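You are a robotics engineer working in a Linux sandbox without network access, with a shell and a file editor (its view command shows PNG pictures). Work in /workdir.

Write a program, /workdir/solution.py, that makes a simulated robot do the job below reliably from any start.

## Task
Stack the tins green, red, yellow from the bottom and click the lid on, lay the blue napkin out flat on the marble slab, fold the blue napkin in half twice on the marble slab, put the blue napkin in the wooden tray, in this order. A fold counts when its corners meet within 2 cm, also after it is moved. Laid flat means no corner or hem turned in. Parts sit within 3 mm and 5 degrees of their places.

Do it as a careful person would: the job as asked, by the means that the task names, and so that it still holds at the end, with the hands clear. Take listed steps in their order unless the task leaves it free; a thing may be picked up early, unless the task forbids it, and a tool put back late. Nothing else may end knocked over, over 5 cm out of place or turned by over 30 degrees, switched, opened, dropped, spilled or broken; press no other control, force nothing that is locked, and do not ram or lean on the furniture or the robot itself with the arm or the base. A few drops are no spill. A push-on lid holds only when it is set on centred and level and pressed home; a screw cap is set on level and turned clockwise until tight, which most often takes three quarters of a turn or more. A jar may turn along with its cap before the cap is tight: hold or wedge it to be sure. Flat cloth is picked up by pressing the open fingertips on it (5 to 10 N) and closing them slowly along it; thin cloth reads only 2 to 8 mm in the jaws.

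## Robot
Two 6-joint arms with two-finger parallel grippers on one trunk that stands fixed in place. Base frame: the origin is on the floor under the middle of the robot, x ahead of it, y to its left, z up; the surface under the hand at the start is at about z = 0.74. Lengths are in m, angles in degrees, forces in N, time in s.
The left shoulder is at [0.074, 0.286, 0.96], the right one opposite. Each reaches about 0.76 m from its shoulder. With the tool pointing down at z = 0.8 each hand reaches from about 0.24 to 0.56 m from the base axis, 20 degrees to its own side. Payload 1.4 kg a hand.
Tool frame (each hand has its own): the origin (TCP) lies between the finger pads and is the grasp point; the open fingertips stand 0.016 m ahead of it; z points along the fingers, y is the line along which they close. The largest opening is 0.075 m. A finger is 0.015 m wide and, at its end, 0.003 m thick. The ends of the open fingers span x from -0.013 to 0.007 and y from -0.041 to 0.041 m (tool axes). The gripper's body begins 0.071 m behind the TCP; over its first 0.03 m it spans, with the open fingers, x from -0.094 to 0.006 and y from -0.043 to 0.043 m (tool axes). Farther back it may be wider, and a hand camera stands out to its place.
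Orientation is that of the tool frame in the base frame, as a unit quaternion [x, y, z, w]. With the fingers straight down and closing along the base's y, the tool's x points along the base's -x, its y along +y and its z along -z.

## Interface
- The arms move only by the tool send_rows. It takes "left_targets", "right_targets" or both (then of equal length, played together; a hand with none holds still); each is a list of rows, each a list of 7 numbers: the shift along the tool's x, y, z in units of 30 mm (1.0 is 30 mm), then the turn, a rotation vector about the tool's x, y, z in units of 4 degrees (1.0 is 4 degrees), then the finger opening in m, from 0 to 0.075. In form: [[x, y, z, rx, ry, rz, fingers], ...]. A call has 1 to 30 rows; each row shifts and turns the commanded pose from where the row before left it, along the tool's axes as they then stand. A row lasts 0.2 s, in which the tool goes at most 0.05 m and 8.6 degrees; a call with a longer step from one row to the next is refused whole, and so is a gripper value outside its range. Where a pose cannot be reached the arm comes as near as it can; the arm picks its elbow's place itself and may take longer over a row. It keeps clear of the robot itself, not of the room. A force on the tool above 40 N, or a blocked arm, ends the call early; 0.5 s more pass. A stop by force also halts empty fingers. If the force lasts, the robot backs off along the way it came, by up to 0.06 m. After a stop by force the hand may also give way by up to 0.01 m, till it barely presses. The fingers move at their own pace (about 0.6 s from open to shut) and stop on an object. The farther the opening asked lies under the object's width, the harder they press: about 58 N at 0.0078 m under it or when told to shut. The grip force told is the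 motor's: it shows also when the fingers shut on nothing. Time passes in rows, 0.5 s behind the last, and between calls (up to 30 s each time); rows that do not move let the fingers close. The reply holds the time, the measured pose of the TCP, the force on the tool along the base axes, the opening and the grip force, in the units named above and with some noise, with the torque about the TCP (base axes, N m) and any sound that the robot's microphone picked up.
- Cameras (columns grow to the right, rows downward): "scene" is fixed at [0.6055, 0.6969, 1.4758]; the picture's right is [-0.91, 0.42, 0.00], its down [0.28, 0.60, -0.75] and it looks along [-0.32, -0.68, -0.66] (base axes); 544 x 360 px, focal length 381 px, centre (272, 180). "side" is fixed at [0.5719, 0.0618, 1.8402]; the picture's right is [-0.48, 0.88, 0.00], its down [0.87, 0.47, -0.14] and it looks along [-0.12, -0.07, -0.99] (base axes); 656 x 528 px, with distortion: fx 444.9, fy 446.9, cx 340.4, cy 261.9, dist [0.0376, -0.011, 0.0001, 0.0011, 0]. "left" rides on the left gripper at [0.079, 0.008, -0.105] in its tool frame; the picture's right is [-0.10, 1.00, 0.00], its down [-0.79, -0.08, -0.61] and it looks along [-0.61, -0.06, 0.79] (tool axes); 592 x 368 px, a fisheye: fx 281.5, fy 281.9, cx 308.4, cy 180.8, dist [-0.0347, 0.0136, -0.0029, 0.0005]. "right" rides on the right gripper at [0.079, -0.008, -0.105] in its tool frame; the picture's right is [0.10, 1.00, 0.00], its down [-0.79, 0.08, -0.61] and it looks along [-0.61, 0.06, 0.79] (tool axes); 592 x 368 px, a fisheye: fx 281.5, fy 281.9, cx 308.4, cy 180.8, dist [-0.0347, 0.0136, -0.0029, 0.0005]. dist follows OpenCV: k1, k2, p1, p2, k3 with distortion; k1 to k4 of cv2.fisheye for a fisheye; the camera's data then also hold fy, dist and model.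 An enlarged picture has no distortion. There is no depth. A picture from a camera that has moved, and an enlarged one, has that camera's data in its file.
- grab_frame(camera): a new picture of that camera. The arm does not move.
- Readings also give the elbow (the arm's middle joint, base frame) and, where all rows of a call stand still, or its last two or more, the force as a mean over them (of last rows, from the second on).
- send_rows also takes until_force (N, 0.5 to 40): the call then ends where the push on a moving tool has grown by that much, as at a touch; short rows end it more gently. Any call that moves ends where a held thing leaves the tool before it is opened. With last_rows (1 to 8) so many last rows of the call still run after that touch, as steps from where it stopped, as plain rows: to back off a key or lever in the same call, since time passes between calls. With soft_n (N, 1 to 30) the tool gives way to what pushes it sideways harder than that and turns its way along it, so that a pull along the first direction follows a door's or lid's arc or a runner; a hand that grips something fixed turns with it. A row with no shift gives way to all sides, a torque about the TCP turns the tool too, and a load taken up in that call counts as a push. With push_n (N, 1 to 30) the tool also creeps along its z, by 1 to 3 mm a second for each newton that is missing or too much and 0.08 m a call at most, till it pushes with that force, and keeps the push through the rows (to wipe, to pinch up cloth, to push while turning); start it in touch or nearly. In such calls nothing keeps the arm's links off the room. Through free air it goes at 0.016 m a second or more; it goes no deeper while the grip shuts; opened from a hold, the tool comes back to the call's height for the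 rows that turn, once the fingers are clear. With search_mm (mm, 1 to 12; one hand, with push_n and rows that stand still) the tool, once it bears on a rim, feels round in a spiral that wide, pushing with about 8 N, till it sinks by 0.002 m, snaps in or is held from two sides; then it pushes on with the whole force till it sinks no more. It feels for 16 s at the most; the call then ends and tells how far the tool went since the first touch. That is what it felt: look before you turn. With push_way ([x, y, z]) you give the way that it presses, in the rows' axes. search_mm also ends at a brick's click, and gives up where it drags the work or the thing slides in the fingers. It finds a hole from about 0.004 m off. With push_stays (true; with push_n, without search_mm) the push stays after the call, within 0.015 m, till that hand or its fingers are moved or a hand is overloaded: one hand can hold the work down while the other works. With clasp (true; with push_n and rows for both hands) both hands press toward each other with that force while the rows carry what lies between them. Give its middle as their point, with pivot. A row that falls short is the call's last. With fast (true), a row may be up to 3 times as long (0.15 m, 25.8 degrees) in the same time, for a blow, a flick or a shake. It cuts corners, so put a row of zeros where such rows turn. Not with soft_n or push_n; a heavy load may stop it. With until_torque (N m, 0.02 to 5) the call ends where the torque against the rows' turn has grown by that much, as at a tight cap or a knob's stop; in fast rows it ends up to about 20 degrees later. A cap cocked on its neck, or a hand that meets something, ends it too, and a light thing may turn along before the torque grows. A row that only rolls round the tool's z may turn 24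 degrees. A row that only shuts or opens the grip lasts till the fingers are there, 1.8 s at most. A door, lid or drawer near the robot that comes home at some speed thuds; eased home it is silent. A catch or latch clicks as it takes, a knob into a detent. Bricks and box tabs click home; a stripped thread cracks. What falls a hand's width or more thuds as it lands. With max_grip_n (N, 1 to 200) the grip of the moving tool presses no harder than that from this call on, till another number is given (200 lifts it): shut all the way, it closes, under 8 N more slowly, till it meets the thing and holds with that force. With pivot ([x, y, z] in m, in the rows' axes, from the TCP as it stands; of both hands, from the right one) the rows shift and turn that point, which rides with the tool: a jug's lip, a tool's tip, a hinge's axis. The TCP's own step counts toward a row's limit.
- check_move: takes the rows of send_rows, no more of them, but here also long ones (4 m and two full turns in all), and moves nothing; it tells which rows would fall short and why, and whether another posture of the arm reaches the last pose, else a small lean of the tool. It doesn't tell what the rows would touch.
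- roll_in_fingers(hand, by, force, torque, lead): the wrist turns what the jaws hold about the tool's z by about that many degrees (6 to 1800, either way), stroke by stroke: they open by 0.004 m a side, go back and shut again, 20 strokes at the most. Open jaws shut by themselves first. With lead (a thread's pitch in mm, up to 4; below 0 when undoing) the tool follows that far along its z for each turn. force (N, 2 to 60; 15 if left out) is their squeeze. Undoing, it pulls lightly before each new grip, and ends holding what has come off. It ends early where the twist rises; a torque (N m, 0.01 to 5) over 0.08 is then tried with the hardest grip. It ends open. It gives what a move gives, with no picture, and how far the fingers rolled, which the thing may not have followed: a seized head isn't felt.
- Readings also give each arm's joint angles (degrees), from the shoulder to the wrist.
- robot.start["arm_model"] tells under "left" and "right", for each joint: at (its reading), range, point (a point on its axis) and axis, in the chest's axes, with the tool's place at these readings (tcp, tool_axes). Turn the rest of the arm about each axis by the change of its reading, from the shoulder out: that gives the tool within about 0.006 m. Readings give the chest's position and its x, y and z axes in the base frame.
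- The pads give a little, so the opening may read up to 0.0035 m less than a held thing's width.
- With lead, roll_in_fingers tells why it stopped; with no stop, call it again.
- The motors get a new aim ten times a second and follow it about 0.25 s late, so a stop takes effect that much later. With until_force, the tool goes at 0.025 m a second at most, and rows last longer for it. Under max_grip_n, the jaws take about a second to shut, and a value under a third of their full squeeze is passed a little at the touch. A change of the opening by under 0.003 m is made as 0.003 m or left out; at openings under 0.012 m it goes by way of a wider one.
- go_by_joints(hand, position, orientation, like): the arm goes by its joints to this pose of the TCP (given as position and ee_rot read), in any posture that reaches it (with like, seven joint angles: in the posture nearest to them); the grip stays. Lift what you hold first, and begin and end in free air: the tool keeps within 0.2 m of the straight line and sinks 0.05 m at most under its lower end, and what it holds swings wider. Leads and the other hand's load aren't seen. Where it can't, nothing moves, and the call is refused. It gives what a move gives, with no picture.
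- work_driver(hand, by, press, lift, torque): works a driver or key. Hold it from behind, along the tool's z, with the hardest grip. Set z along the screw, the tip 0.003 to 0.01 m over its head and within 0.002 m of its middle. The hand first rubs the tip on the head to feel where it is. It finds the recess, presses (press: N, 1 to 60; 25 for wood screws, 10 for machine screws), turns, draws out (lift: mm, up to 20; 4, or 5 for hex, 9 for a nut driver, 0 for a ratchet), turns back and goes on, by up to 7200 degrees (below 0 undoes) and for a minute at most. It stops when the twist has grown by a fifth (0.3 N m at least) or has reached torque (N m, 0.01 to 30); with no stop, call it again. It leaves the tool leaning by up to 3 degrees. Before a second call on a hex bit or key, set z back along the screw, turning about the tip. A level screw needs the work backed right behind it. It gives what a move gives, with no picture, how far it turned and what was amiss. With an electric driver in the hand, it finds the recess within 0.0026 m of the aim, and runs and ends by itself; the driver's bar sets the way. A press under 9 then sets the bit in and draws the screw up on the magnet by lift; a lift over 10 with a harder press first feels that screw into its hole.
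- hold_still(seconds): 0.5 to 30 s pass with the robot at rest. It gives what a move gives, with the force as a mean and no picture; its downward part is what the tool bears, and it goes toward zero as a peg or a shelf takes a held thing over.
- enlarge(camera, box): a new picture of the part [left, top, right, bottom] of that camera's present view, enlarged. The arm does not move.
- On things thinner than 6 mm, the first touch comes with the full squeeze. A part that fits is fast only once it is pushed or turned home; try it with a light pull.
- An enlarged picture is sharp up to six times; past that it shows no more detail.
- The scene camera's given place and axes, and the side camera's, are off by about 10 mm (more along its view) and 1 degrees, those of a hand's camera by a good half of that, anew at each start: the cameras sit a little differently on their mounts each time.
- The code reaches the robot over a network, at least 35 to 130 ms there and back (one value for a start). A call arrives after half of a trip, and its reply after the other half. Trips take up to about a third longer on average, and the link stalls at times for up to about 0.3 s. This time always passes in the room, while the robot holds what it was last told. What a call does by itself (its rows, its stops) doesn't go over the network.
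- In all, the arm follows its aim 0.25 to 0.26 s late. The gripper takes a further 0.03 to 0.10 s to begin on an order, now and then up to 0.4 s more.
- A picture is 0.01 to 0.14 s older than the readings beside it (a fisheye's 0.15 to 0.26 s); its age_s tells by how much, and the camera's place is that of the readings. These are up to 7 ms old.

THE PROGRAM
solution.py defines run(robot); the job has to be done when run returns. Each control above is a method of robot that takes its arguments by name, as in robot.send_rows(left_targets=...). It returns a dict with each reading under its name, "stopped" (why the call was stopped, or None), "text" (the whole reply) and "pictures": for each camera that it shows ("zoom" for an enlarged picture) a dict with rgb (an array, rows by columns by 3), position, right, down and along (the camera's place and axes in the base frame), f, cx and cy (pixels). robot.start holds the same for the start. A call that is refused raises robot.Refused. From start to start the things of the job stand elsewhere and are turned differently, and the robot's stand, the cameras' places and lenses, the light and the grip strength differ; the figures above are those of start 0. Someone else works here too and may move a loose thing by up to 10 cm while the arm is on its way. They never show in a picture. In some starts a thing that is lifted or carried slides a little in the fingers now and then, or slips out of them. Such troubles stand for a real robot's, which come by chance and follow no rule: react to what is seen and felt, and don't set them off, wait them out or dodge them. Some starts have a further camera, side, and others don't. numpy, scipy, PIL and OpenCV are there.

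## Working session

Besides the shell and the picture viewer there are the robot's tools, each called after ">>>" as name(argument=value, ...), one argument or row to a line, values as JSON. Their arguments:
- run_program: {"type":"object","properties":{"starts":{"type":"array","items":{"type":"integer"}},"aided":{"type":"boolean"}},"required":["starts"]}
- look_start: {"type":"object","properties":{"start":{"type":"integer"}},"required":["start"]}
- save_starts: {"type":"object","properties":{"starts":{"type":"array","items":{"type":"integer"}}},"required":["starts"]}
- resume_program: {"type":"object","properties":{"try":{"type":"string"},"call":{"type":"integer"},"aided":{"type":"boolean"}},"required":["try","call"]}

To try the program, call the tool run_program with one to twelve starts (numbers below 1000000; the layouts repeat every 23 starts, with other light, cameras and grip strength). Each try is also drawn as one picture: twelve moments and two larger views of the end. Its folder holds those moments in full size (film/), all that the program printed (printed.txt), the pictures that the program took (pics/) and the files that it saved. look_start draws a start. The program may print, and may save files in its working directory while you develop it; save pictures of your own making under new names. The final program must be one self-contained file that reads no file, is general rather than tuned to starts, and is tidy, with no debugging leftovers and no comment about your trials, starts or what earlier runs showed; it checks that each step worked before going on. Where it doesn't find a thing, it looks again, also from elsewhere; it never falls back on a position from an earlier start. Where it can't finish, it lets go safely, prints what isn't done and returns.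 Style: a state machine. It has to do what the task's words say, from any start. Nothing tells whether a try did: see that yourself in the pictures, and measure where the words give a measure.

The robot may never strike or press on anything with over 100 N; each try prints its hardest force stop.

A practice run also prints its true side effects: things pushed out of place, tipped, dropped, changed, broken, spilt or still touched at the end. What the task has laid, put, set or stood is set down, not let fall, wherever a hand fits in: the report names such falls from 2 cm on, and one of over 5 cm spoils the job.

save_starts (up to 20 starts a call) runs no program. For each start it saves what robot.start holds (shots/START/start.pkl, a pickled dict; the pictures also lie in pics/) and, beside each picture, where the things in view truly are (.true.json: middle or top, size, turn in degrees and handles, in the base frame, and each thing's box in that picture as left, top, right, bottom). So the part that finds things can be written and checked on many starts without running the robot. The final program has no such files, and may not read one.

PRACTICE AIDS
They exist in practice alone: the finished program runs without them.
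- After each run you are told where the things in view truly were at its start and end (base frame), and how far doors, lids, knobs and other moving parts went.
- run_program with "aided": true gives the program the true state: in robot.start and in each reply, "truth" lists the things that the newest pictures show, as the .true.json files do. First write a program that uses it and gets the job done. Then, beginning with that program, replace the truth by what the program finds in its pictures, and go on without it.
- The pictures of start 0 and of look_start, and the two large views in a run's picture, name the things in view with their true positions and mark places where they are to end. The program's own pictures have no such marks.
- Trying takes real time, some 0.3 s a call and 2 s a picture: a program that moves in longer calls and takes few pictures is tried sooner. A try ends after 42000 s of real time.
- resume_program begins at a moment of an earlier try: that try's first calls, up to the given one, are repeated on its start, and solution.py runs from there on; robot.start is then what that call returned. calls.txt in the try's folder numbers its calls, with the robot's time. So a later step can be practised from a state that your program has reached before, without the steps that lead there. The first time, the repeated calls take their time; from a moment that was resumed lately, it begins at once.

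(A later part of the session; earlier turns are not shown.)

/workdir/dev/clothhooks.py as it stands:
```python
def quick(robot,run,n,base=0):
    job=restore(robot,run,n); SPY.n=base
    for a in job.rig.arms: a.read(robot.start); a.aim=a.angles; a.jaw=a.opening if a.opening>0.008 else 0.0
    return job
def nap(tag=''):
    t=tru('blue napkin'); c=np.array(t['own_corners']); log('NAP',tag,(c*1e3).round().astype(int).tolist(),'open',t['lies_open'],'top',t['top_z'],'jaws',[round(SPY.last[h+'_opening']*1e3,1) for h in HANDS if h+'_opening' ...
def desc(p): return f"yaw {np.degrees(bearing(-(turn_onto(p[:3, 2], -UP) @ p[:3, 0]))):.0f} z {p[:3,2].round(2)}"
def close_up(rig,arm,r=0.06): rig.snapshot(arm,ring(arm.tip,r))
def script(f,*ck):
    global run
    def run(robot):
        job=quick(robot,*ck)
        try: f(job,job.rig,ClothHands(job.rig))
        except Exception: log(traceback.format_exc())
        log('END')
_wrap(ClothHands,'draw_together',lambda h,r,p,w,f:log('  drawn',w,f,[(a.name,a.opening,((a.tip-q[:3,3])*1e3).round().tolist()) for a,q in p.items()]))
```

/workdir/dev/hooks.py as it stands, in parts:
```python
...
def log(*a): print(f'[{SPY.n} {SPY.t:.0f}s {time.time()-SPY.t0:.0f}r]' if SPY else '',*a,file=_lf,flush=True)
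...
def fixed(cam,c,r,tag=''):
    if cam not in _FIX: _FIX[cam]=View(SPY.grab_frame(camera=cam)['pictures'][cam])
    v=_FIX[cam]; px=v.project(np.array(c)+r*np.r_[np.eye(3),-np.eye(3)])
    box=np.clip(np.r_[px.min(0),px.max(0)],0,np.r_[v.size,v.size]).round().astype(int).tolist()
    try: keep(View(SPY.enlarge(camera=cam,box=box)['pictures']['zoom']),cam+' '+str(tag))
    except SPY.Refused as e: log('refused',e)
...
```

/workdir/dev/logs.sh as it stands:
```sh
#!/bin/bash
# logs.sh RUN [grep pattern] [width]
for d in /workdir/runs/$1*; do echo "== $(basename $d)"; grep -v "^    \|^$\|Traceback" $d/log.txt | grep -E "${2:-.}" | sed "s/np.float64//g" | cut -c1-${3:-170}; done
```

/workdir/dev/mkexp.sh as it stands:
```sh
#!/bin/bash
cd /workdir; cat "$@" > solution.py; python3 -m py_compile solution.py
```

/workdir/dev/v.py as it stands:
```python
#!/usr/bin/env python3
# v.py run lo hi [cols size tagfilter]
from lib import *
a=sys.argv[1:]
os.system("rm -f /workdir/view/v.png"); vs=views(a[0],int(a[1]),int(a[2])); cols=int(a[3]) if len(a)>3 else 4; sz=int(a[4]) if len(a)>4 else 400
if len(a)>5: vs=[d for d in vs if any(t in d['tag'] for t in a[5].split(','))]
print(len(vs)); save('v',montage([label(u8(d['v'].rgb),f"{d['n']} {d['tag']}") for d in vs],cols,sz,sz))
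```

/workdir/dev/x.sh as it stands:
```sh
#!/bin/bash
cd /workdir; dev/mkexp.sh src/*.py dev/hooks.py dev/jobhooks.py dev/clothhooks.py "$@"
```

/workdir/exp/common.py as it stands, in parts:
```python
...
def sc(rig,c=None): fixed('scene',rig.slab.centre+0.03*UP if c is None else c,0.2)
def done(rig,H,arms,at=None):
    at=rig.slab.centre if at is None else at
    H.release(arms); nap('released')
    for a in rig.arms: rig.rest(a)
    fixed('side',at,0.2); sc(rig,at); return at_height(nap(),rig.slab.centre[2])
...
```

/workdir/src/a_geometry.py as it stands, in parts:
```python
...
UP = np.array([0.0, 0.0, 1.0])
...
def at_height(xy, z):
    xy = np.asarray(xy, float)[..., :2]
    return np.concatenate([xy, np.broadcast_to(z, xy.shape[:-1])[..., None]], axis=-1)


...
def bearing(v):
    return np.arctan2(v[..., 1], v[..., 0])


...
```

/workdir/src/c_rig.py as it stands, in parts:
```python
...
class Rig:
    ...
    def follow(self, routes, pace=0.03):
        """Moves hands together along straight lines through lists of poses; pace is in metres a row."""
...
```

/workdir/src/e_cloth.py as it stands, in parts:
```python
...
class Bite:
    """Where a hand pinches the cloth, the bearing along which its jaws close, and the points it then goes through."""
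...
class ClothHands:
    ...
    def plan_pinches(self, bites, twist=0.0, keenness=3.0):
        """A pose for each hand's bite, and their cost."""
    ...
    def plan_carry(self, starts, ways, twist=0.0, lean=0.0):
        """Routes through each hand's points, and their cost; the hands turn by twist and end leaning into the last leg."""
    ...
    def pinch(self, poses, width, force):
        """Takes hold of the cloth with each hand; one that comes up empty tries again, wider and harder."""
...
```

>>> resume_program(
  try="017_start1",
  call=84,
  aided=true,
)

```text
start 1: the program ran to its end; ended at 343 s after 76 calls; force stops 0; side effects: lunch napkin is still touched; picture: runs/030_start1/film.png
truly, at the start (base frame, m): green tiffin tin middle [0.3, 0.24, 0.763], turned -172.0 degrees; red tiffin tin middle [0.258, -0.249, 0.763], turned -91.0 degrees; yellow tiffin tin middle [0.304, 0.374, 0.763], turned -49.0 degrees; tiffin lid middle [0.275, -0.375, 0.754], turned -51.0 degrees; blue napkin middle [0.548, -0.281, 0.763], its own corners [[0.548, -0.266, 0.741], [0.613, -0.341, 0.743], [0.574, -0.261, 0.79], [0.461, -0.209, 0.741]], 17% lying open; marble slab top [0.41, -0.01, 0.75], turned -90.0 degrees; lunch tray top [0.501, 0.319, 0.745], turned -91.0 degrees; wooden tray middle [0.501, 0.319, 0.751], turned -91.0 degrees
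truly, at the end (base frame, m): green tiffin tin middle [0.3, 0.24, 0.763], turned -172.0 degrees; red tiffin tin middle [0.258, -0.249, 0.763], turned -91.0 degrees; yellow tiffin tin middle [0.304, 0.374, 0.763], turned -49.0 degrees; tiffin lid middle [0.275, -0.375, 0.754], turned -51.0 degrees; blue napkin middle [0.408, -0.008, 0.753], its own corners [[0.574, 0.122, 0.754], [0.291, 0.159, 0.751], [0.259, -0.142, 0.765], [0.518, -0.184, 0.751]], 88% lying open; marble slab top [0.41, -0.01, 0.75], turned -90.0 degrees; lunch tray top [0.501, 0.319, 0.745], turned -91.0 degrees; wooden tray middle [0.501, 0.319, 0.751], turned -91.0 degrees
```

```bash
cd /workdir && sed -i 's/| cut/| sed "s\/np.float64\/\/g" | cut/' dev/logs.sh; dev/logs.sh 030 . 220
```

```text
== 030_start1
06:53:20
[93 137s 23r] 0 7 0.042 tilt [-0.0, 0.2] [-0.4, -0.9] [-0.3, -0.4] z [(0.8), (0.2)] F [(7.62), (6.65)] L [-15.  21.] R [-17.  12.] jaw [0.0019, 0.0017] ty [(-0.0), (0.2)]
[95 155s 84r] NAP  [[562, 149, 754], [258, 147, 751], [270, -158, 766], [562, -162, 751]] open 0.96 top 0.766 jaws [53.3, 52.8]
[100 173s 130r] 1.5 7 0.042 tilt [1.3, 1.5] [0.4, 0.5] [0.2, 0.2] z [(2.3), (-0.7)] F [(6.45), (7.44)] L [-17.  16.] R [-16.   7.] jaw [0.0017, 0.0017] ty [(-0.2), (-0.01)]
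[102 176s 140r] NAP  [[555, 147, 754], [257, 150, 751], [257, -151, 766], [549, -165, 751]] open 0.95 top 0.766 jaws [53.0, 53.0]
[107 193s 180r] -1.5 7 0.042 tilt [-1.5, -1.3] [-1.8, -2.1] [-1.6, -2.2] z [(1.8), (1.2)] F [(6.39), (5.28)] L [-9.  7.] R [-21.   4.] jaw [0.0017, 0.0017] ty [(0.01), (0.2)]
[109 207s 224r] NAP  [[565, 139, 754], [262, 152, 751], [259, -152, 766], [545, -171, 751]] open 0.95 top 0.766 jaws [52.6, 52.8]
[114 224s 282r] 3 7 0.042 tilt [2.9, 3.0] [2.6, 1.7] [2.1, 1.2] z [(2.0), (1.0)] F [(8.41), (5.83)] L [-13.   3.] R [-21.  25.] jaw [0.0017, 0.0019] ty [(0.01), (0.19)]
[116 233s 311r] NAP  [[552, 135, 754], [249, 142, 751], [263, -161, 766], [526, -176, 751]] open 0.91 top 0.766 jaws [52.6, 53.5]
[121 242s 333r]   REPLY send_rows stopped in row 10 (left hand): the held thing left the tool; the commanded pose is now the measured one ['stopped in row 10 (left hand): the held thing left the tool; the commanded pose 
[121 242s 333r] 0 12 0.042 tilt [0.1, -0.4] [-0.4, -1.2] [-0.0, -0.4] z [(0.3), (-0.2)] F [(12.16), (10.93)] L [-21.  19.] R [-13.  17.] jaw [0.006, 0.0062] ty [(0.01), (0.2)]
[123 246s 342r] NAP  [[535, 145, 754], [268, 147, 751], [261, -155, 766], [535, -167, 751]] open 0.87 top 0.771 jaws [53.0, 52.6]
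[128 258s 381r] 1.5 12 0.042 tilt [1.3, 1.6] [0.7, 0.3] [-0.0, -0.2] z [(0.5), (-0.3)] F [(11.99), (12.14)] L [-17.  14.] R [-21.   9.] jaw [0.0019, 0.0046] ty [(-0.0), (0.19)]
[130 267s 404r] NAP  [[554, 137, 754], [264, 147, 751], [258, -155, 766], [535, -172, 751]] open 0.91 top 0.768 jaws [53.5, 53.0]
[135 279s 445r] -1.5 12 0.042 tilt [-1.9, -1.7] [-2.1, -2.3] [-0.8, -1.5] z [(2.3), (-1.0)] F [(11.32), (10.56)] L [-7. 13.] R [-26.  30.] jaw [0.0091, 0.0019] ty [(-0.2), (-0.0)]
[137 283s 458r] NAP  [[558, 135, 754], [272, 149, 751], [256, -152, 765], [523, -176, 751]] open 0.89 top 0.773 jaws [53.0, 52.8]
[142 297s 501r] 0 4 0.042 tilt [-0.0, 0.2] [-0.5, -0.8] [-0.2, -1.0] z [(2.1), (1.3)] F [(4.54), (1.23)] L [-15.  18.] R [-9.  3.] jaw [0.0084, 0.0019] ty [(-0.1), (0.11)]
[144 315s 552r] NAP  [[566, 132, 754], [282, 157, 751], [253, -144, 765], [521, -176, 751]] open 0.89 top 0.766 jaws [53.3, 53.3]
[148 326s 576r] 0 10 0.032 tilt [-0.1, 0.2] [-0.7, -0.6] [-0.5, -0.5] z [(1.3), (-0.6)] F [(10.49), (9.45)] L [-5. -1.] R [-15.  20.] jaw [0.0017, 0.0019] ty [(-0.11), (0.09)]
[150 329s 587r] NAP  [[574, 124, 754], [271, 155, 751], [252, -145, 765], [517, -183, 751]] open 0.92 top 0.765 jaws [41.3, 40.6]
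[155 339s 615r] 0 10 0.06 tilt [-0.3, -0.2] [-0.3, -1.1] [-0.2, -0.8] z [(1.4), (0.1)] F [(10.23), (7.66)] L [-21.  27.] R [-24.  20.] jaw [0.0019, 0.0019] ty [(-0.1), (0.1)]
[157 343s 625r] NAP  [[574, 122, 754], [291, 159, 751], [259, -142, 765], [518, -184, 751]] open 0.88 top 0.772 jaws [71.0, 70.8]
[160 343s 628r] END
```

```bash
cd /workdir && cp exp/d1.py exp/d8.py && cat >> exp/common.py <<'E'
def flipfold(rig,H,hems,goals,d,bite,width,force,hrel=0.025,lean=0.9,short=0.012):
    t=np.array([0.1,0.25,0.5,0.75,0.9,1])[:,None]; hz=np.array([0.04,0.085,0.125,0.085,0.045,hrel])[:,None]
    bites={}
    for a in hems:
        p=hems[a]+(bite-width/2)*d; g=goals[a]-(bite+short)*d
        bites[a]=Bite(p,bearing(d),p+t*(g-p)+hz*UP)
    P,c1=H.plan_pinches(bites); routes,c2=H.plan_carry(P,{a:b.way for a,b in bites.items()},0,lean); log([desc(q) for q in P.values()],c1,[desc(r[-1]) for r in routes.values()],c2)
    H.pinch(P,width,force); nap('pinched')
    rig.follow({a:r[:7] for a,r in routes.items()},0.02); sc(rig)
    rig.follow({a:r[7:] for a,r in routes.items()},0.02); nap('carried'); log([a.tip for a in P])
    for a in P: close_up(rig,a,0.09)
    return done(rig,H,list(P))
E
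cat > exp/d1.py <<'E'
def f(job,rig,H):
    L,R=rig.arms; X,Y,Z=S=rig.slab.centre
    rig.posts['r0']=(np.array([0.258,-0.249,0.79]),0.045)
    fixed('side',rig.slab.centre,0.2); c=at_height(nap(),Z)
    fixed('scene',c[2]+[0.02,0.02,0],0.07); fixed('scene',c[0]-[0.02,0.02,0],0.07); c[2,0]=0.256
    c=flipfold(rig,H,{L:c[0]-0.045*ey,R:c[3]+0.045*ey},{L:c[1]-0.045*ey,R:c[2]+0.045*ey},-ex,0.028,0.036,7)
    c=flipfold(rig,H,{R:(c[2]+c[3])/2+0.06*ex},{R:(c[0]+c[1])/2+0.06*ex},ey,0.032,0.044,8)
script(f,'015_start1',409,84)
E
dev/x.sh exp/common.py exp/d1.py
```

```text
(no output)
```

>>> resume_program(
  try="017_start1",
  call=84,
  aided=true,
)

```text
start 1: the program ran to its end; ended at 195 s after 45 calls; force stops 0; side effects: none; picture: runs/031_start1/film.png
truly, at the start (base frame, m): green tiffin tin middle [0.3, 0.24, 0.763], turned -172.0 degrees; red tiffin tin middle [0.258, -0.249, 0.763], turned -91.0 degrees; yellow tiffin tin middle [0.304, 0.374, 0.763], turned -49.0 degrees; tiffin lid middle [0.275, -0.375, 0.754], turned -51.0 degrees; blue napkin middle [0.548, -0.281, 0.763], its own corners [[0.548, -0.266, 0.741], [0.613, -0.341, 0.743], [0.574, -0.261, 0.79], [0.461, -0.209, 0.741]], 17% lying open; marble slab top [0.41, -0.01, 0.75], turned -90.0 degrees; lunch tray top [0.501, 0.319, 0.745], turned -91.0 degrees; wooden tray middle [0.501, 0.319, 0.751], turned -91.0 degrees
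truly, at the end (base frame, m): green tiffin tin middle [0.3, 0.24, 0.763], turned -172.0 degrees; red tiffin tin middle [0.258, -0.249, 0.763], turned -91.0 degrees; yellow tiffin tin middle [0.304, 0.374, 0.763], turned -49.0 degrees; tiffin lid middle [0.275, -0.375, 0.754], turned -51.0 degrees; blue napkin middle [0.334, 0.058, 0.753], its own corners [[0.258, 0.131, 0.753], [0.255, 0.13, 0.751], [0.273, 0.127, 0.761], [0.261, 0.129, 0.754]], 25% lying open; marble slab top [0.41, -0.01, 0.75], turned -90.0 degrees; lunch tray top [0.501, 0.319, 0.745], turned -91.0 degrees; wooden tray middle [0.501, 0.319, 0.751], turned -91.0 degrees
```

```bash
cd /workdir && dev/logs.sh 031 . 200; python3 dev/v.py 031 87 999 4 380 2>&1 | tail -1
```

```text
== 031_start1
07:05:16
[86 121s 2r] NAP  [[558, 150, 754], [251, 142, 751], [267, -161, 765], [563, -162, 751]] open 0.96 top 0.765 jaws []
[89 121s 5r] ['yaw -86 z [ 0.02 -0.31 -0.95]', 'yaw 92 z [-0.01  0.31 -0.95]'] 0.2753047085047682 ['yaw -78 z [ 0.55 -0.11 -0.83]', 'yaw 98 z [ 0.28  0.23 -0.93]'] 2.6949229360167726
[101 149s 54r]   drawn 0.036 7 [('left', 0.0019, [0.0, -1.0, 7.0]), ('right', 0.0017, [-3.0, 1.0, 3.0])]
[101 149s 54r] NAP pinched [[571, 137, 752], [257, 140, 751], [279, -166, 765], [569, -137, 751]] open 0.93 top 0.772 jaws [1.9, 1.7]
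[104 155s 72r] NAP carried [[309, 124, 802], [256, 139, 751], [278, -165, 766], [317, -139, 783]] open 0.48 top 0.802 jaws [1.9, 1.7]
[104 155s 72r] [array([0.2919, 0.0947, 0.7784]), array([ 0.2965, -0.1163,  0.7752])]
[110 160s 90r] NAP released [[259, 141, 762], [256, 140, 751], [271, -165, 766], [268, -158, 770]] open 0.5 top 0.77 jaws [25.0, 24.7]
[114 168s 96r] NAP  [[259, 141, 762], [256, 140, 751], [271, -165, 766], [268, -158, 770]] open 0.5 top 0.77 jaws []
[114 168s 96r] ['yaw -3 z [ 0.  0. -1.]'] 0.015273699923056518 ['yaw 10 z [ 0.11 -0.14 -0.98]'] 1.5308482512192256
[123 186s 151r]   drawn 0.044 8 [('right', 0.0026, [-3.0, 1.0, 1.0])]
[123 186s 151r] NAP pinched [[259, 129, 762], [255, 129, 751], [281, -175, 767], [271, -169, 772]] open 0.46 top 0.772 jaws [74.9, 2.6]
[126 193s 175r] NAP carried [[259, 131, 756], [255, 129, 751], [312, 69, 790], [276, 67, 793]] open 0.25 top 0.812 jaws [74.9, 2.6]
[126 193s 175r] [array([0.3226, 0.0968, 0.7739])]
  File "solution.py", line 1505, in run
  File "solution.py", line 1547, in f
  File "solution.py", line 1540, in flipfold
  File "solution.py", line 1513, in done
  File "solution.py", line 1347, in release
  File "solution.py", line 746, in follow
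<run_path>.Setback: the right arm cannot follow its way
[129 195s 185r] END
9
```

View /workdir/view/v.png

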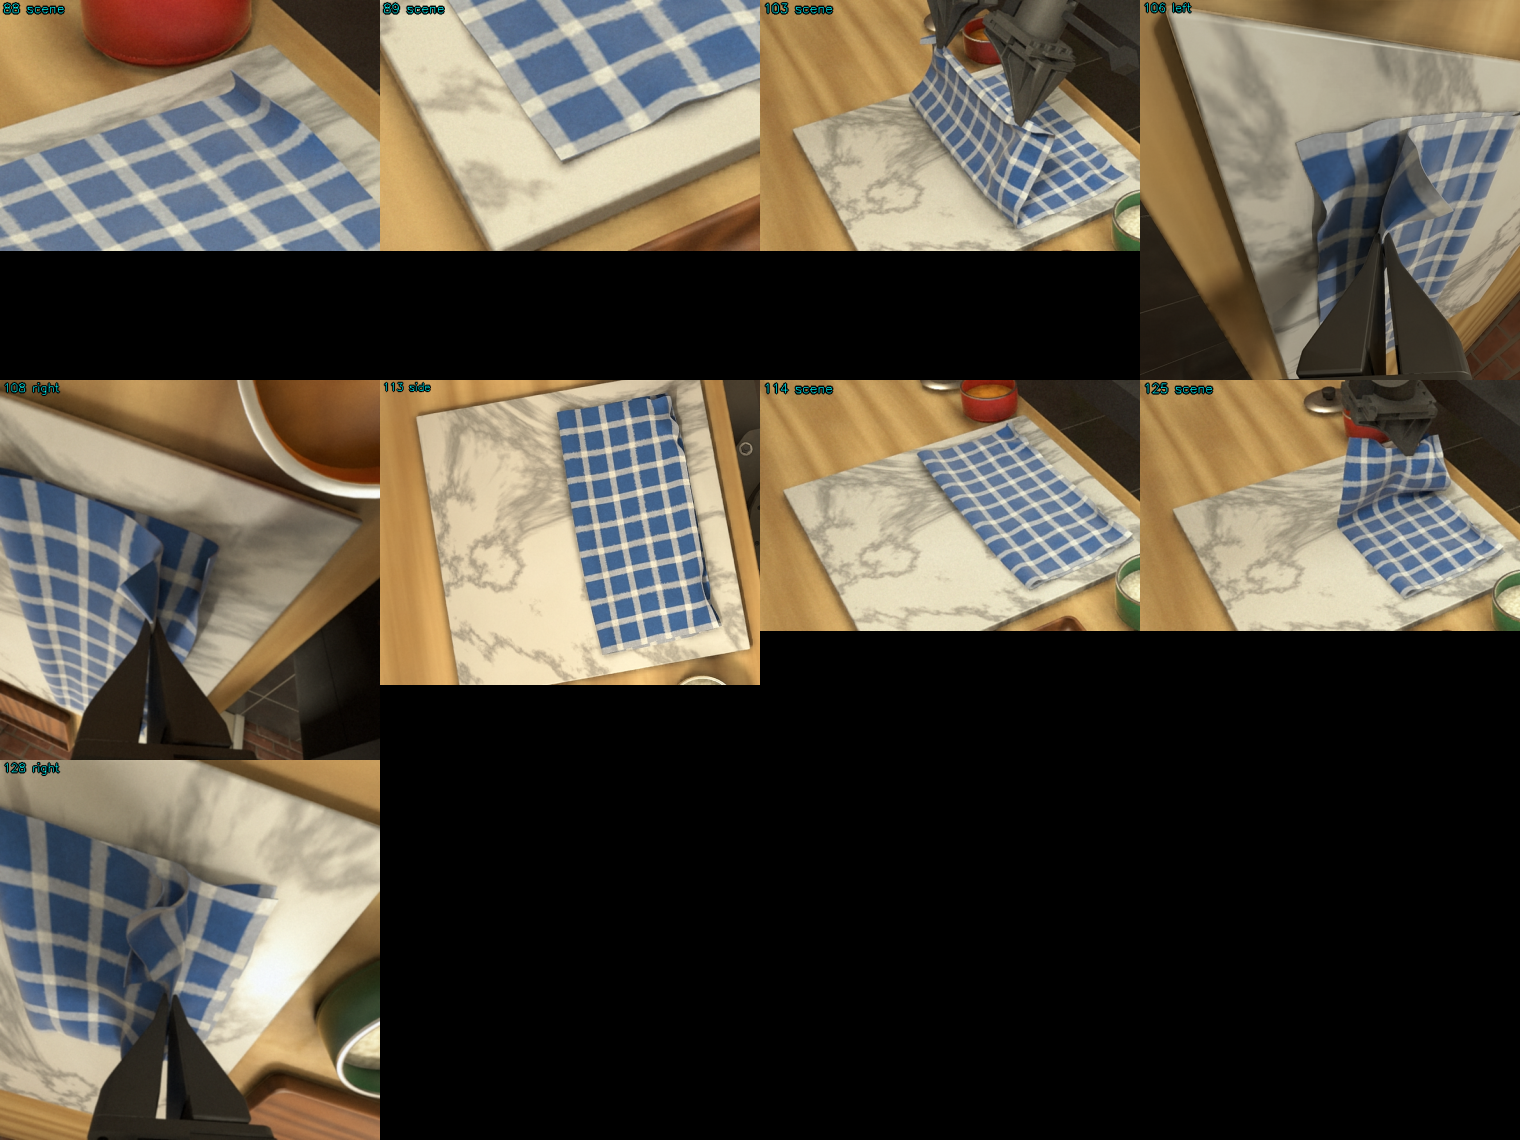

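```bash
cd /workdir; ls . src dev exp; wc -l src/* dev/* exp/common.py; cat src/a_geometry.py src/b1_view.py
```

```text
.:
__pycache__
dev
exp
pics
runs
shots
solution.py
src
start0
view

dev:
cal1.pkl
cal1.py
cal2.py
cal5.pkl
cal5.py
cal6.pkl
clothhooks.py
ed.py
hooks.py
id2.py
jobhooks.py
lib.py
logs.sh
m.py
mkexp.sh
mont.py
show.py
summ.py
t_kin.py
t_tins.py
v.py
v1.py
v2.py
x.sh

exp:
c1.py
c2.py
c3.py
c4.py
cal3.py
cal4.py
calib.py
common.py
d1.py
d2.py
d3.py
d4.py
d5.py
d6.py
d7.py
d8.py
geom0.py
ident.py
lib0.py
probe.py
t1.py
view0.py

src:
a_geometry.py
b1_view.py
b2_tiffin.py
c_rig.py
d_tiffin.py
e_cloth.py
f_job.py
    246 src/a_geometry.py
    174 src/b1_view.py
    114 src/b2_tiffin.py
    434 src/c_rig.py
    267 src/d_tiffin.py
    129 src/e_cloth.py
     56 src/f_job.py
   7836 dev/cal1.pkl
     16 dev/cal1.py
     27 dev/cal2.py
    970 dev/cal5.pkl
     15 dev/cal5.py
   2176 dev/cal6.pkl
     16 dev/clothhooks.py
      6 dev/ed.py
     40 dev/hooks.py
     19 dev/id2.py
     32 dev/jobhooks.py
     28 dev/lib.py
      3 dev/logs.sh
      7 dev/m.py
      2 dev/mkexp.sh
     19 dev/mont.py
     15 dev/show.py
     13 dev/summ.py
     23 dev/t_kin.py
     22 dev/t_tins.py
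      7 dev/v.py
      5 dev/v1.py
     11 dev/v2.py
      2 dev/x.sh
     32 exp/common.py
  12762 total
"""Stacks and closes a tiffin, then spreads a napkin, folds it twice and puts it in the tray.

Everything is measured with the hand cameras. The marble slab serves as the target against
which the arms are calibrated, and as the reference in every later picture.
"""
import collections
import contextlib
import itertools
from dataclasses import dataclass

import cv2
import numpy as np
from scipy import ndimage
from scipy.optimize import least_squares
from scipy.spatial.distance import cdist
from scipy.spatial.transform import Rotation

HANDS = ("left", "right")
UP = np.array([0.0, 0.0, 1.0])
FINGERS_DOWN = np.diag([-1.0, 1.0, -1.0])

TABLE_HEIGHT = 0.74
SLAB_SIDE, SLAB_THICKNESS = 0.37, 0.01
MARBLE_TINT = np.array([1.06, 1.0, 0.87])

# A tin is placed by the middle line of its bead, the lid by its outer edge.
RIM_RADIUS, RIM_HEIGHT, BEAD_RADIUS = 0.0428, 0.0445, 0.00175
LID_RADIUS, LID_HEIGHT, KNOB_HEIGHT = 0.045, 0.0065, 0.0215
TIN_PITCH, LID_PITCH = 0.04, 0.002
SCAN_STEP = 0.00025

NAPKIN_SIDE = 0.31

JAW_OPEN = 0.075
TIP_AHEAD = 0.016
JOINT_STIFFNESS = np.array([75.0, 75.0, 75.0, 10.0, 10.0, 10.0])


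class Setback(Exception):
    """A step did not work out; the job may look again and retry."""


# ---------------------------------------------------------------- geometry

def norm(v):
    return np.linalg.norm(v, axis=-1)


def unit(v):
    v = np.asarray(v, float)
    return v / np.maximum(norm(v), 1e-12)[..., None]


def turn(rotvec):
    rotvec = np.array(rotvec, float)
    return Rotation.from_rotvec(rotvec.reshape(-1, 3)).as_matrix().reshape(rotvec.shape + (3,))


def rotvec_of(matrix):
    return Rotation.from_matrix(matrix).as_rotvec()


def turn_onto(a, b):
    """The smallest rotation that takes direction a to direction b."""
    a, b = unit(a), unit(b)
    axis = np.cross(a, b)
    return turn(unit(axis) * np.arctan2(norm(axis), a @ b))


def pose(axes, origin):
    origin = np.asarray(origin, float)
    result = np.zeros(np.broadcast_shapes(np.shape(axes)[:-2], origin.shape[:-1]) + (4, 4))
    result[..., :3, :3], result[..., :3, 3], result[..., 3, 3] = axes, origin, 1
    return result


def small_pose(six):
    return pose(turn(six[3:6]), six[:3])


def inverse(frame):
    back = np.swapaxes(frame[..., :3, :3], -1, -2)
    return pose(back, -(back @ frame[..., :3, 3:])[..., 0])


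def apply(frame, points):
    """Points given in a frame, in its parent's axes; a stack of frames gives a stack of point lists."""
    origin = frame[:3, 3] if frame.ndim == 2 else frame[..., None, :3, 3]
    return np.asarray(points, float) @ np.swapaxes(frame[..., :3, :3], -1, -2) + origin


def shifted(frame, shift):
    return pose(frame[..., :3, :3], frame[..., :3, 3] + shift)


def blend(a, b, shares):
    shares = np.asarray(shares)[..., None]
    axes = a[:3, :3] @ turn(shares * rotvec_of(a[:3, :3].T @ b[:3, :3]))
    return pose(axes, a[:3, 3] + shares * (b[:3, 3] - a[:3, 3]))


def gap(a, b):
    """Distance (m) and angle (degrees) between two poses."""
    step = inverse(a) @ b
    return norm(step[..., :3, 3]), np.degrees(norm(rotvec_of(step[..., :3, :3])))


def at_height(xy, z):
    xy = np.asarray(xy, float)[..., :2]
    return np.concatenate([xy, np.broadcast_to(z, xy.shape[:-1])[..., None]], axis=-1)


def level(v):
    return at_height(v, 0.0)


def heading(angle):
    return np.stack([np.cos(angle), np.sin(angle), np.zeros_like(angle, float)], axis=-1)


def bearing(v):
    return np.arctan2(v[..., 1], v[..., 0])


def wrap(angle, period=2 * np.pi):
    return (angle + period / 2) % period - period / 2


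def yawed(angle):
    return turn(np.asarray(angle)[..., None] * UP)


def ring(centre, radius, count=12):
    return centre + radius * heading(np.arange(count) * 2 * np.pi / count)


def disc(centre, radius):
    return np.concatenate([ring(centre, radius), ring(centre, 0.6 * radius, 8), ring(centre, 0.25 * radius, 4)])


def tamed(misses, scale):
    """Misses for a least-squares fit in which those far beyond scale count little."""
    return scale * np.sign(misses) * np.sqrt(np.log1p((misses / scale) ** 2))


def combinations(*ranges):
    return [axis.ravel() for axis in np.meshgrid(*ranges, indexing="ij")]


def hand_pose(tip, yaw, tilt, towards=None):
    """Fingers down at tip, the camera facing yaw, then tilted to point towards a bearing (yaw if none)."""
    axis = np.cross(heading(yaw if towards is None else towards), UP)
    return pose(turn(axis * np.asarray(tilt)[..., None]) @ yawed(yaw) @ FINGERS_DOWN, tip)


@dataclass
class Square:
    """A level square, given by the middle of its top."""
    centre: np.ndarray
    yaw: float
    side: float

    def outward(self, index):
        return heading(self.yaw + np.asarray(index) * np.pi / 2)

    def outline(self, per_side=1):
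        sides, shares = combinations(np.arange(4), np.linspace(-1, 1, per_side, endpoint=False))
        return self.centre + self.side / 2 * (self.outward(sides) + shares[:, None] * self.outward(sides + 1))

    def beyond(self, points):
        """How far points lie outside of the square, seen from above."""
        return np.abs((points - self.centre) @ self.outward([0, 1]).T).max(-1) - self.side / 2


# ---------------------------------------------------------------- arm kinematics

class Chain:
    """One arm up to the point between its fingertips: a turret, three parallel hinges, a yaw and a roll."""

    def __init__(self, model, chest):
        used = [i for i, axis in enumerate(model["axis"]) if norm(axis) > 0.5]
        self.home = np.radians(model["at"])[used]
        self.limits = np.radians(model["range"])[used]
        self.points = apply(chest, model["point"])[used]
        self.axes = unit(np.array(model["axis"])[used] @ chest[:3, :3].T)
        tool_axes = turn(rotvec_of(np.array(model["tool_axes"]).T))
        self.tool = chest @ pose(tool_axes, model["tcp"] + TIP_AHEAD * tool_axes[:, 2])
        self.foot = self.points[0]
        along = np.linalg.lstsq(np.c_[self.axes[4], -self.axes[5]], self.points[5] - self.points[4], rcond=None)[0]
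        self.points[4] = self.points[5] = self.points[5] + along[1] * self.axes[5]
        self.wrist_in_tool = apply(inverse(self.tool), self.points[5])
        outward = unit(np.cross(self.axes[1], UP))
        outward *= np.sign(outward @ (self.points[3] - self.foot))
        flat = np.c_[(self.points - self.foot) @ outward, self.points[:, 2]]
        self.shoulder = flat[1]
        self.lengths = norm(np.diff(flat[1:5], axis=0))
        hinge, last_link = np.cross(outward, UP), unit(self.points[4] - self.points[3])
        natural = [UP, hinge, hinge, hinge, np.cross(last_link, hinge), self.tool[:3, 2]]
        self.signs = np.sign(np.sum(self.axes * natural, axis=1))
        self.zero = self.home - self.signs * self._natural_angles(self.tool)[0]

    def links(self, angles):
        """The motion of each link from its home place."""
        turns = turn(self.axes * (angles - self.home)[..., None])
        steps = pose(turns, self.points - (turns @ self.points[..., None])[..., 0])
        return np.stack(list(itertools.accumulate(np.moveaxis(steps, -3, 0), np.matmul)), axis=-3)

    def forward(self, angles):
        return self.links(angles)[..., 5, :, :] @ self.tool

    def joints(self, angles):
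        """A point on each joint's axis, and the axes."""
        links = self.links(angles)
        turns = links[..., :3, :3]
        return (turns @ self.points[..., None])[..., 0] + links[..., :3, 3], (turns @ self.axes[..., None])[..., 0]

    def torques(self, angles, point, force):
        """The joint torques that exert a force at a point of the hand."""
        points, axes = self.joints(angles)
        return np.sum(np.cross(point[..., None, :] - points, force) * axes, -1)

    def _natural_angles(self, tool):
        x_axis, z_axis = tool[..., :3, 0], tool[..., :3, 2]
        wrist = tool[..., :3, :3] @ self.wrist_in_tool + tool[..., :3, 3]
        swing = bearing(wrist - self.foot)
        outward = heading(swing)
        hinge = np.cross(outward, UP)
        pitch = np.arctan2(z_axis[..., 2], np.sum(z_axis * outward, -1))
        yaw = np.arcsin(np.clip(np.sum(z_axis * hinge, -1), -1, 1))
        yaw_axis = unit(np.cross(z_axis, hinge))
        roll = np.arctan2(np.sum(np.cross(yaw_axis, x_axis) * z_axis, -1), np.sum(yaw_axis * x_axis, -1))
        upper, fore, last = self.lengths
        reach = norm((wrist - self.foot)[..., :2]) - last * np.cos(pitch) - self.shoulder[0]
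        rise = wrist[..., 2] - last * np.sin(pitch) - self.shoulder[1]
        cosine = (reach ** 2 + rise ** 2 - upper ** 2 - fore ** 2) / (2 * upper * fore)
        bend = -np.arccos(np.clip(cosine, -1, 1))
        lift = np.arctan2(rise, reach) - np.arctan2(fore * np.sin(bend), upper + fore * np.cos(bend))
        return np.stack([swing, lift, bend, wrap(pitch - lift - bend), yaw, roll], -1), cosine

    def solve(self, tool):
        """Joint angles for tool poses, and the degrees left to the nearest limit or to a straight elbow."""
        natural, cosine = self._natural_angles(tool)
        angles = self.zero + self.signs * natural
        room = np.minimum(angles - self.limits[:, 0], self.limits[:, 1] - angles).min(-1)
        elbow_room = -natural[..., 2] - np.radians(12) - 3 * np.maximum(cosine - 1, 0)
        return angles, np.degrees(np.minimum(room, elbow_room))


# ---------------------------------------------------------------- pictures

class View:
    """A picture with its lens and the pose from which it was taken."""

    def __init__(self, picture):
        self.rgb = np.asarray(picture["rgb"], np.float32)
        self.size = np.array(self.rgb.shape[1::-1])
        self.focal = np.array([picture["f"], picture.get("fy", picture["f"])])
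        self.centre = np.array([picture["cx"], picture["cy"]]) - 0.5
        self.fisheye = [*picture["dist"][::-1], 1] if picture.get("model") == "fisheye" else None
        axes = np.c_[picture["right"], picture["down"], picture["along"]]
        self.frame = pose(turn(rotvec_of(axes)), picture["position"])
        self.free = np.ones(self.rgb.shape[:2], np.uint8)

    @property
    def eye(self):
        return self.frame[:3, 3]

    def pixels(self, local):
        if self.fisheye is None:
            return local[..., :2] / np.maximum(local[..., 2:], 1e-3) * self.focal + self.centre
        angle = np.arctan2(norm(local[..., :2]), local[..., 2])
        bent = angle * np.polyval(self.fisheye, angle ** 2)
        return unit(local[..., :2]) * bent[..., None] * self.focal + self.centre

    def project(self, points):
        return self.pixels(apply(inverse(self.frame), points))

    def rays(self, pixels):
        """Directions in the camera's axes."""
        plane = (np.asarray(pixels, float) - self.centre) / self.focal
        if self.fisheye is None:
            return unit(at_height(plane, 1.0))
        angles = np.linspace(0, 1.5, 400)
        angle = np.interp(norm(plane), angles * np.polyval(self.fisheye, angles ** 2), angles)
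        return at_height(unit(plane) * np.sin(angle)[..., None], np.cos(angle))

    def read(self, pixels, image=None):
        image = self.rgb if image is None else image
        places = np.clip(pixels, -9, 3e4).astype(np.float32).reshape(-1, pixels.shape[-2], 2)
        return cv2.remap(image, places, None, cv2.INTER_LINEAR).reshape(pixels.shape[:-1] + image.shape[2:])

    def sample(self, points, image=None):
        return self.read(self.project(points), image)

    def shows(self, points):
        return self.sample(points, self.free) > 0

    def cover(self, points):
        """Marks what lies behind the convex body with these corners as hidden."""
        local = apply(inverse(self.frame), points)
        local = local[local[:, 2] > 0.01]
        if len(local) > 2:
            cv2.fillConvexPoly(self.free, cv2.convexHull(self.pixels(local).round().astype(np.int32)), 0)


class Plan:
    """A square grid on a level plane, for looking at pictures from above."""

    def __init__(self, centre, reach, cell):
        self.cell = cell
        self.origin = np.asarray(centre) - [reach, reach, 0]
        count = int(round(2 * reach / cell)) + 1
        self.points = self.place(np.dstack(np.meshgrid(np.arange(count), np.arange(count))))

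    def place(self, cells):
        return self.origin + level(np.asarray(cells) * self.cell)

    def cells(self, points):
        return (points - self.origin)[..., :2] / self.cell

    def best(self, score):
        return self.points[np.unravel_index(np.argmax(score), score.shape)]


def peak_offset(before, peak, after):
    """Where the parabola through three samples has its top, from the middle one."""
    return 0.5 * (before - after) / np.minimum(before - 2 * peak + after, -1e-9)


# ---------------------------------------------------------------- the slab and the fingertips

def looks_like_marble(rgb):
    red, green, blue = np.moveaxis(rgb, -1, 0)
    return (blue > 0.64 * red) & (blue < 1.1 * red) & (green > 105) & (green > 0.8 * red)


def looks_like_wood(rgb):
    red, green, blue = np.moveaxis(rgb, -1, 0)
    return (blue < 0.62 * red) & (red > 70) & (green > 0.58 * red) & (green < 0.95 * red)


def find_slab(view):
    """The slab's rough place in a view, and how well a marble square on wood fits there."""
    plan = Plan([0.45, 0.0, TABLE_HEIGHT + SLAB_THICKNESS], 0.8, 0.008)
    rgb = view.sample(plan.points)
    votes = (looks_like_marble(rgb) * 1.0 - looks_like_wood(rgb)) * view.shows(plan.points)
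    best = (-np.inf, None)
    for yaw in np.radians(np.arange(-45, 45, 3)):
        beyond = Square(np.zeros(3), yaw, SLAB_SIDE).beyond(Plan(np.zeros(3), 0.32, plan.cell).points)
        inside, around = beyond < 0, (beyond >= 0) & (beyond < 0.03)
        score = cv2.filter2D(votes, -1, (inside / inside.sum() - around / around.sum()) / 2)
        if score.max() > best[0]:
            best = (score.max(), Square(plan.best(score), yaw, SLAB_SIDE))
    return best


def slab_edges(view, slab, doubt):
    """Rays to the slab's top edges, sought within doubt (radians): rows of side number and direction."""
    found = [np.zeros((0, 4))]
    steps = np.arange(-2 * int(doubt * view.focal[0]) - 36, 2 * int(doubt * view.focal[0]) + 37) / 2
    for side in range(4):
        out, along = slab.outward([side, side + 1])
        edge = slab.centre + slab.side * (out / 2 + np.linspace(-0.475, 0.475, 50)[:, None] * along)
        start = view.project(edge)
        across = unit(view.project(edge + 0.002 * along) - start)[:, ::-1] * [1, -1]
        across *= np.sign(np.sum(across * (view.project(edge + 0.002 * out) - start), 1))[:, None]
        scan = start[:, None] + across[:, None] * steps[:, None]
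        rgb = view.read(scan)
        smooth = ndimage.uniform_filter1d(rgb, 8, axis=1)
        fall = -ndimage.gaussian_filter1d(rgb[..., 2], 1.6, axis=1, order=1)
        likely = ((fall > 4) & (fall > np.roll(fall, 1, 1)) & (fall >= np.roll(fall, -1, 1))
                  & np.roll(looks_like_marble(smooth), 8, 1) & np.roll(looks_like_wood(smooth), -26, 1)
                  & (ndimage.minimum_filter1d(view.read(scan, view.free), 25, axis=1) > 0))
        likely[:, :30] = likely[:, -30:] = False
        rows = np.flatnonzero(likely.any(1))
        if len(rows) < 8:
            continue
        at = np.argmax(fall * likely, 1)[rows]
        offset = steps[at] + peak_offset(fall[rows, at - 1], fall[rows, at], fall[rows, at + 1]) / 2
        rays = view.rays(start[rows] + across[rows] * offset[:, None])
        first, second = np.triu_indices(len(rays), 4)
        in_line = np.abs(unit(np.cross(rays[first], rays[second])) @ rays.T) < 0.0015
        rays = rays[in_line[in_line.sum(1).argmax()]]
        if len(rays) >= 8:
            found.append(np.c_[np.full(len(rays), side), rays])
    return np.concatenate(found)


def edge_misfit(frame, edges, slab):
    """The angles by which edge rays from a camera pose miss the slab's edges, in units of their noise."""
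    out, along = slab.outward(edges[:, 0]), slab.outward(edges[:, 0] + 1)
    normals = unit(np.cross(slab.centre + slab.side / 2 * out - frame[:3, 3], along))
    return np.sum(normals * (edges[:, 1:] @ frame[:3, :3].T), 1) / 0.002


def white_balance(views, slab):
    """Gains for the colour channels that give the marble its usual tint."""
    rgb = np.array([view.sample(Plan(slab.centre, 0.12, 0.01).points) for view in views])
    rgb = rgb[looks_like_marble(rgb) & (rgb.max(-1) < 245)]
    return MARBLE_TINT / np.median(rgb / rgb[:, 1:2], axis=0)


def find_fingertips(view, expected):
    """Rays to the two dark fingertips seen against the slab near the expected pixels, or None."""
    grey = cv2.GaussianBlur(view.rgb.mean(2), (0, 0), 1.0)
    reach = int(0.09 * view.focal[0])
    tips = []
    for column, row in expected.round().astype(int):
        left, top = max(column - reach, 0), max(row - reach, 0)
        patch = grey[top:row + reach, left:column + reach]
        bright, dark = np.percentile(patch, [70, 2])
        if dark > 0.6 * bright:
            return None
        labels, _ = ndimage.label(patch < (bright + dark) / 2)
        rows, columns = np.nonzero(labels == np.bincount(labels[-1], labels[-1] > 0).argmax())
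        if rows.min() < 3:
            return None
        end = rows <= rows.min() + 0.008 * view.focal[0]
        tips.append([left + columns[end].mean(), top + rows.min() - 0.5])
    return view.rays(tips)
```

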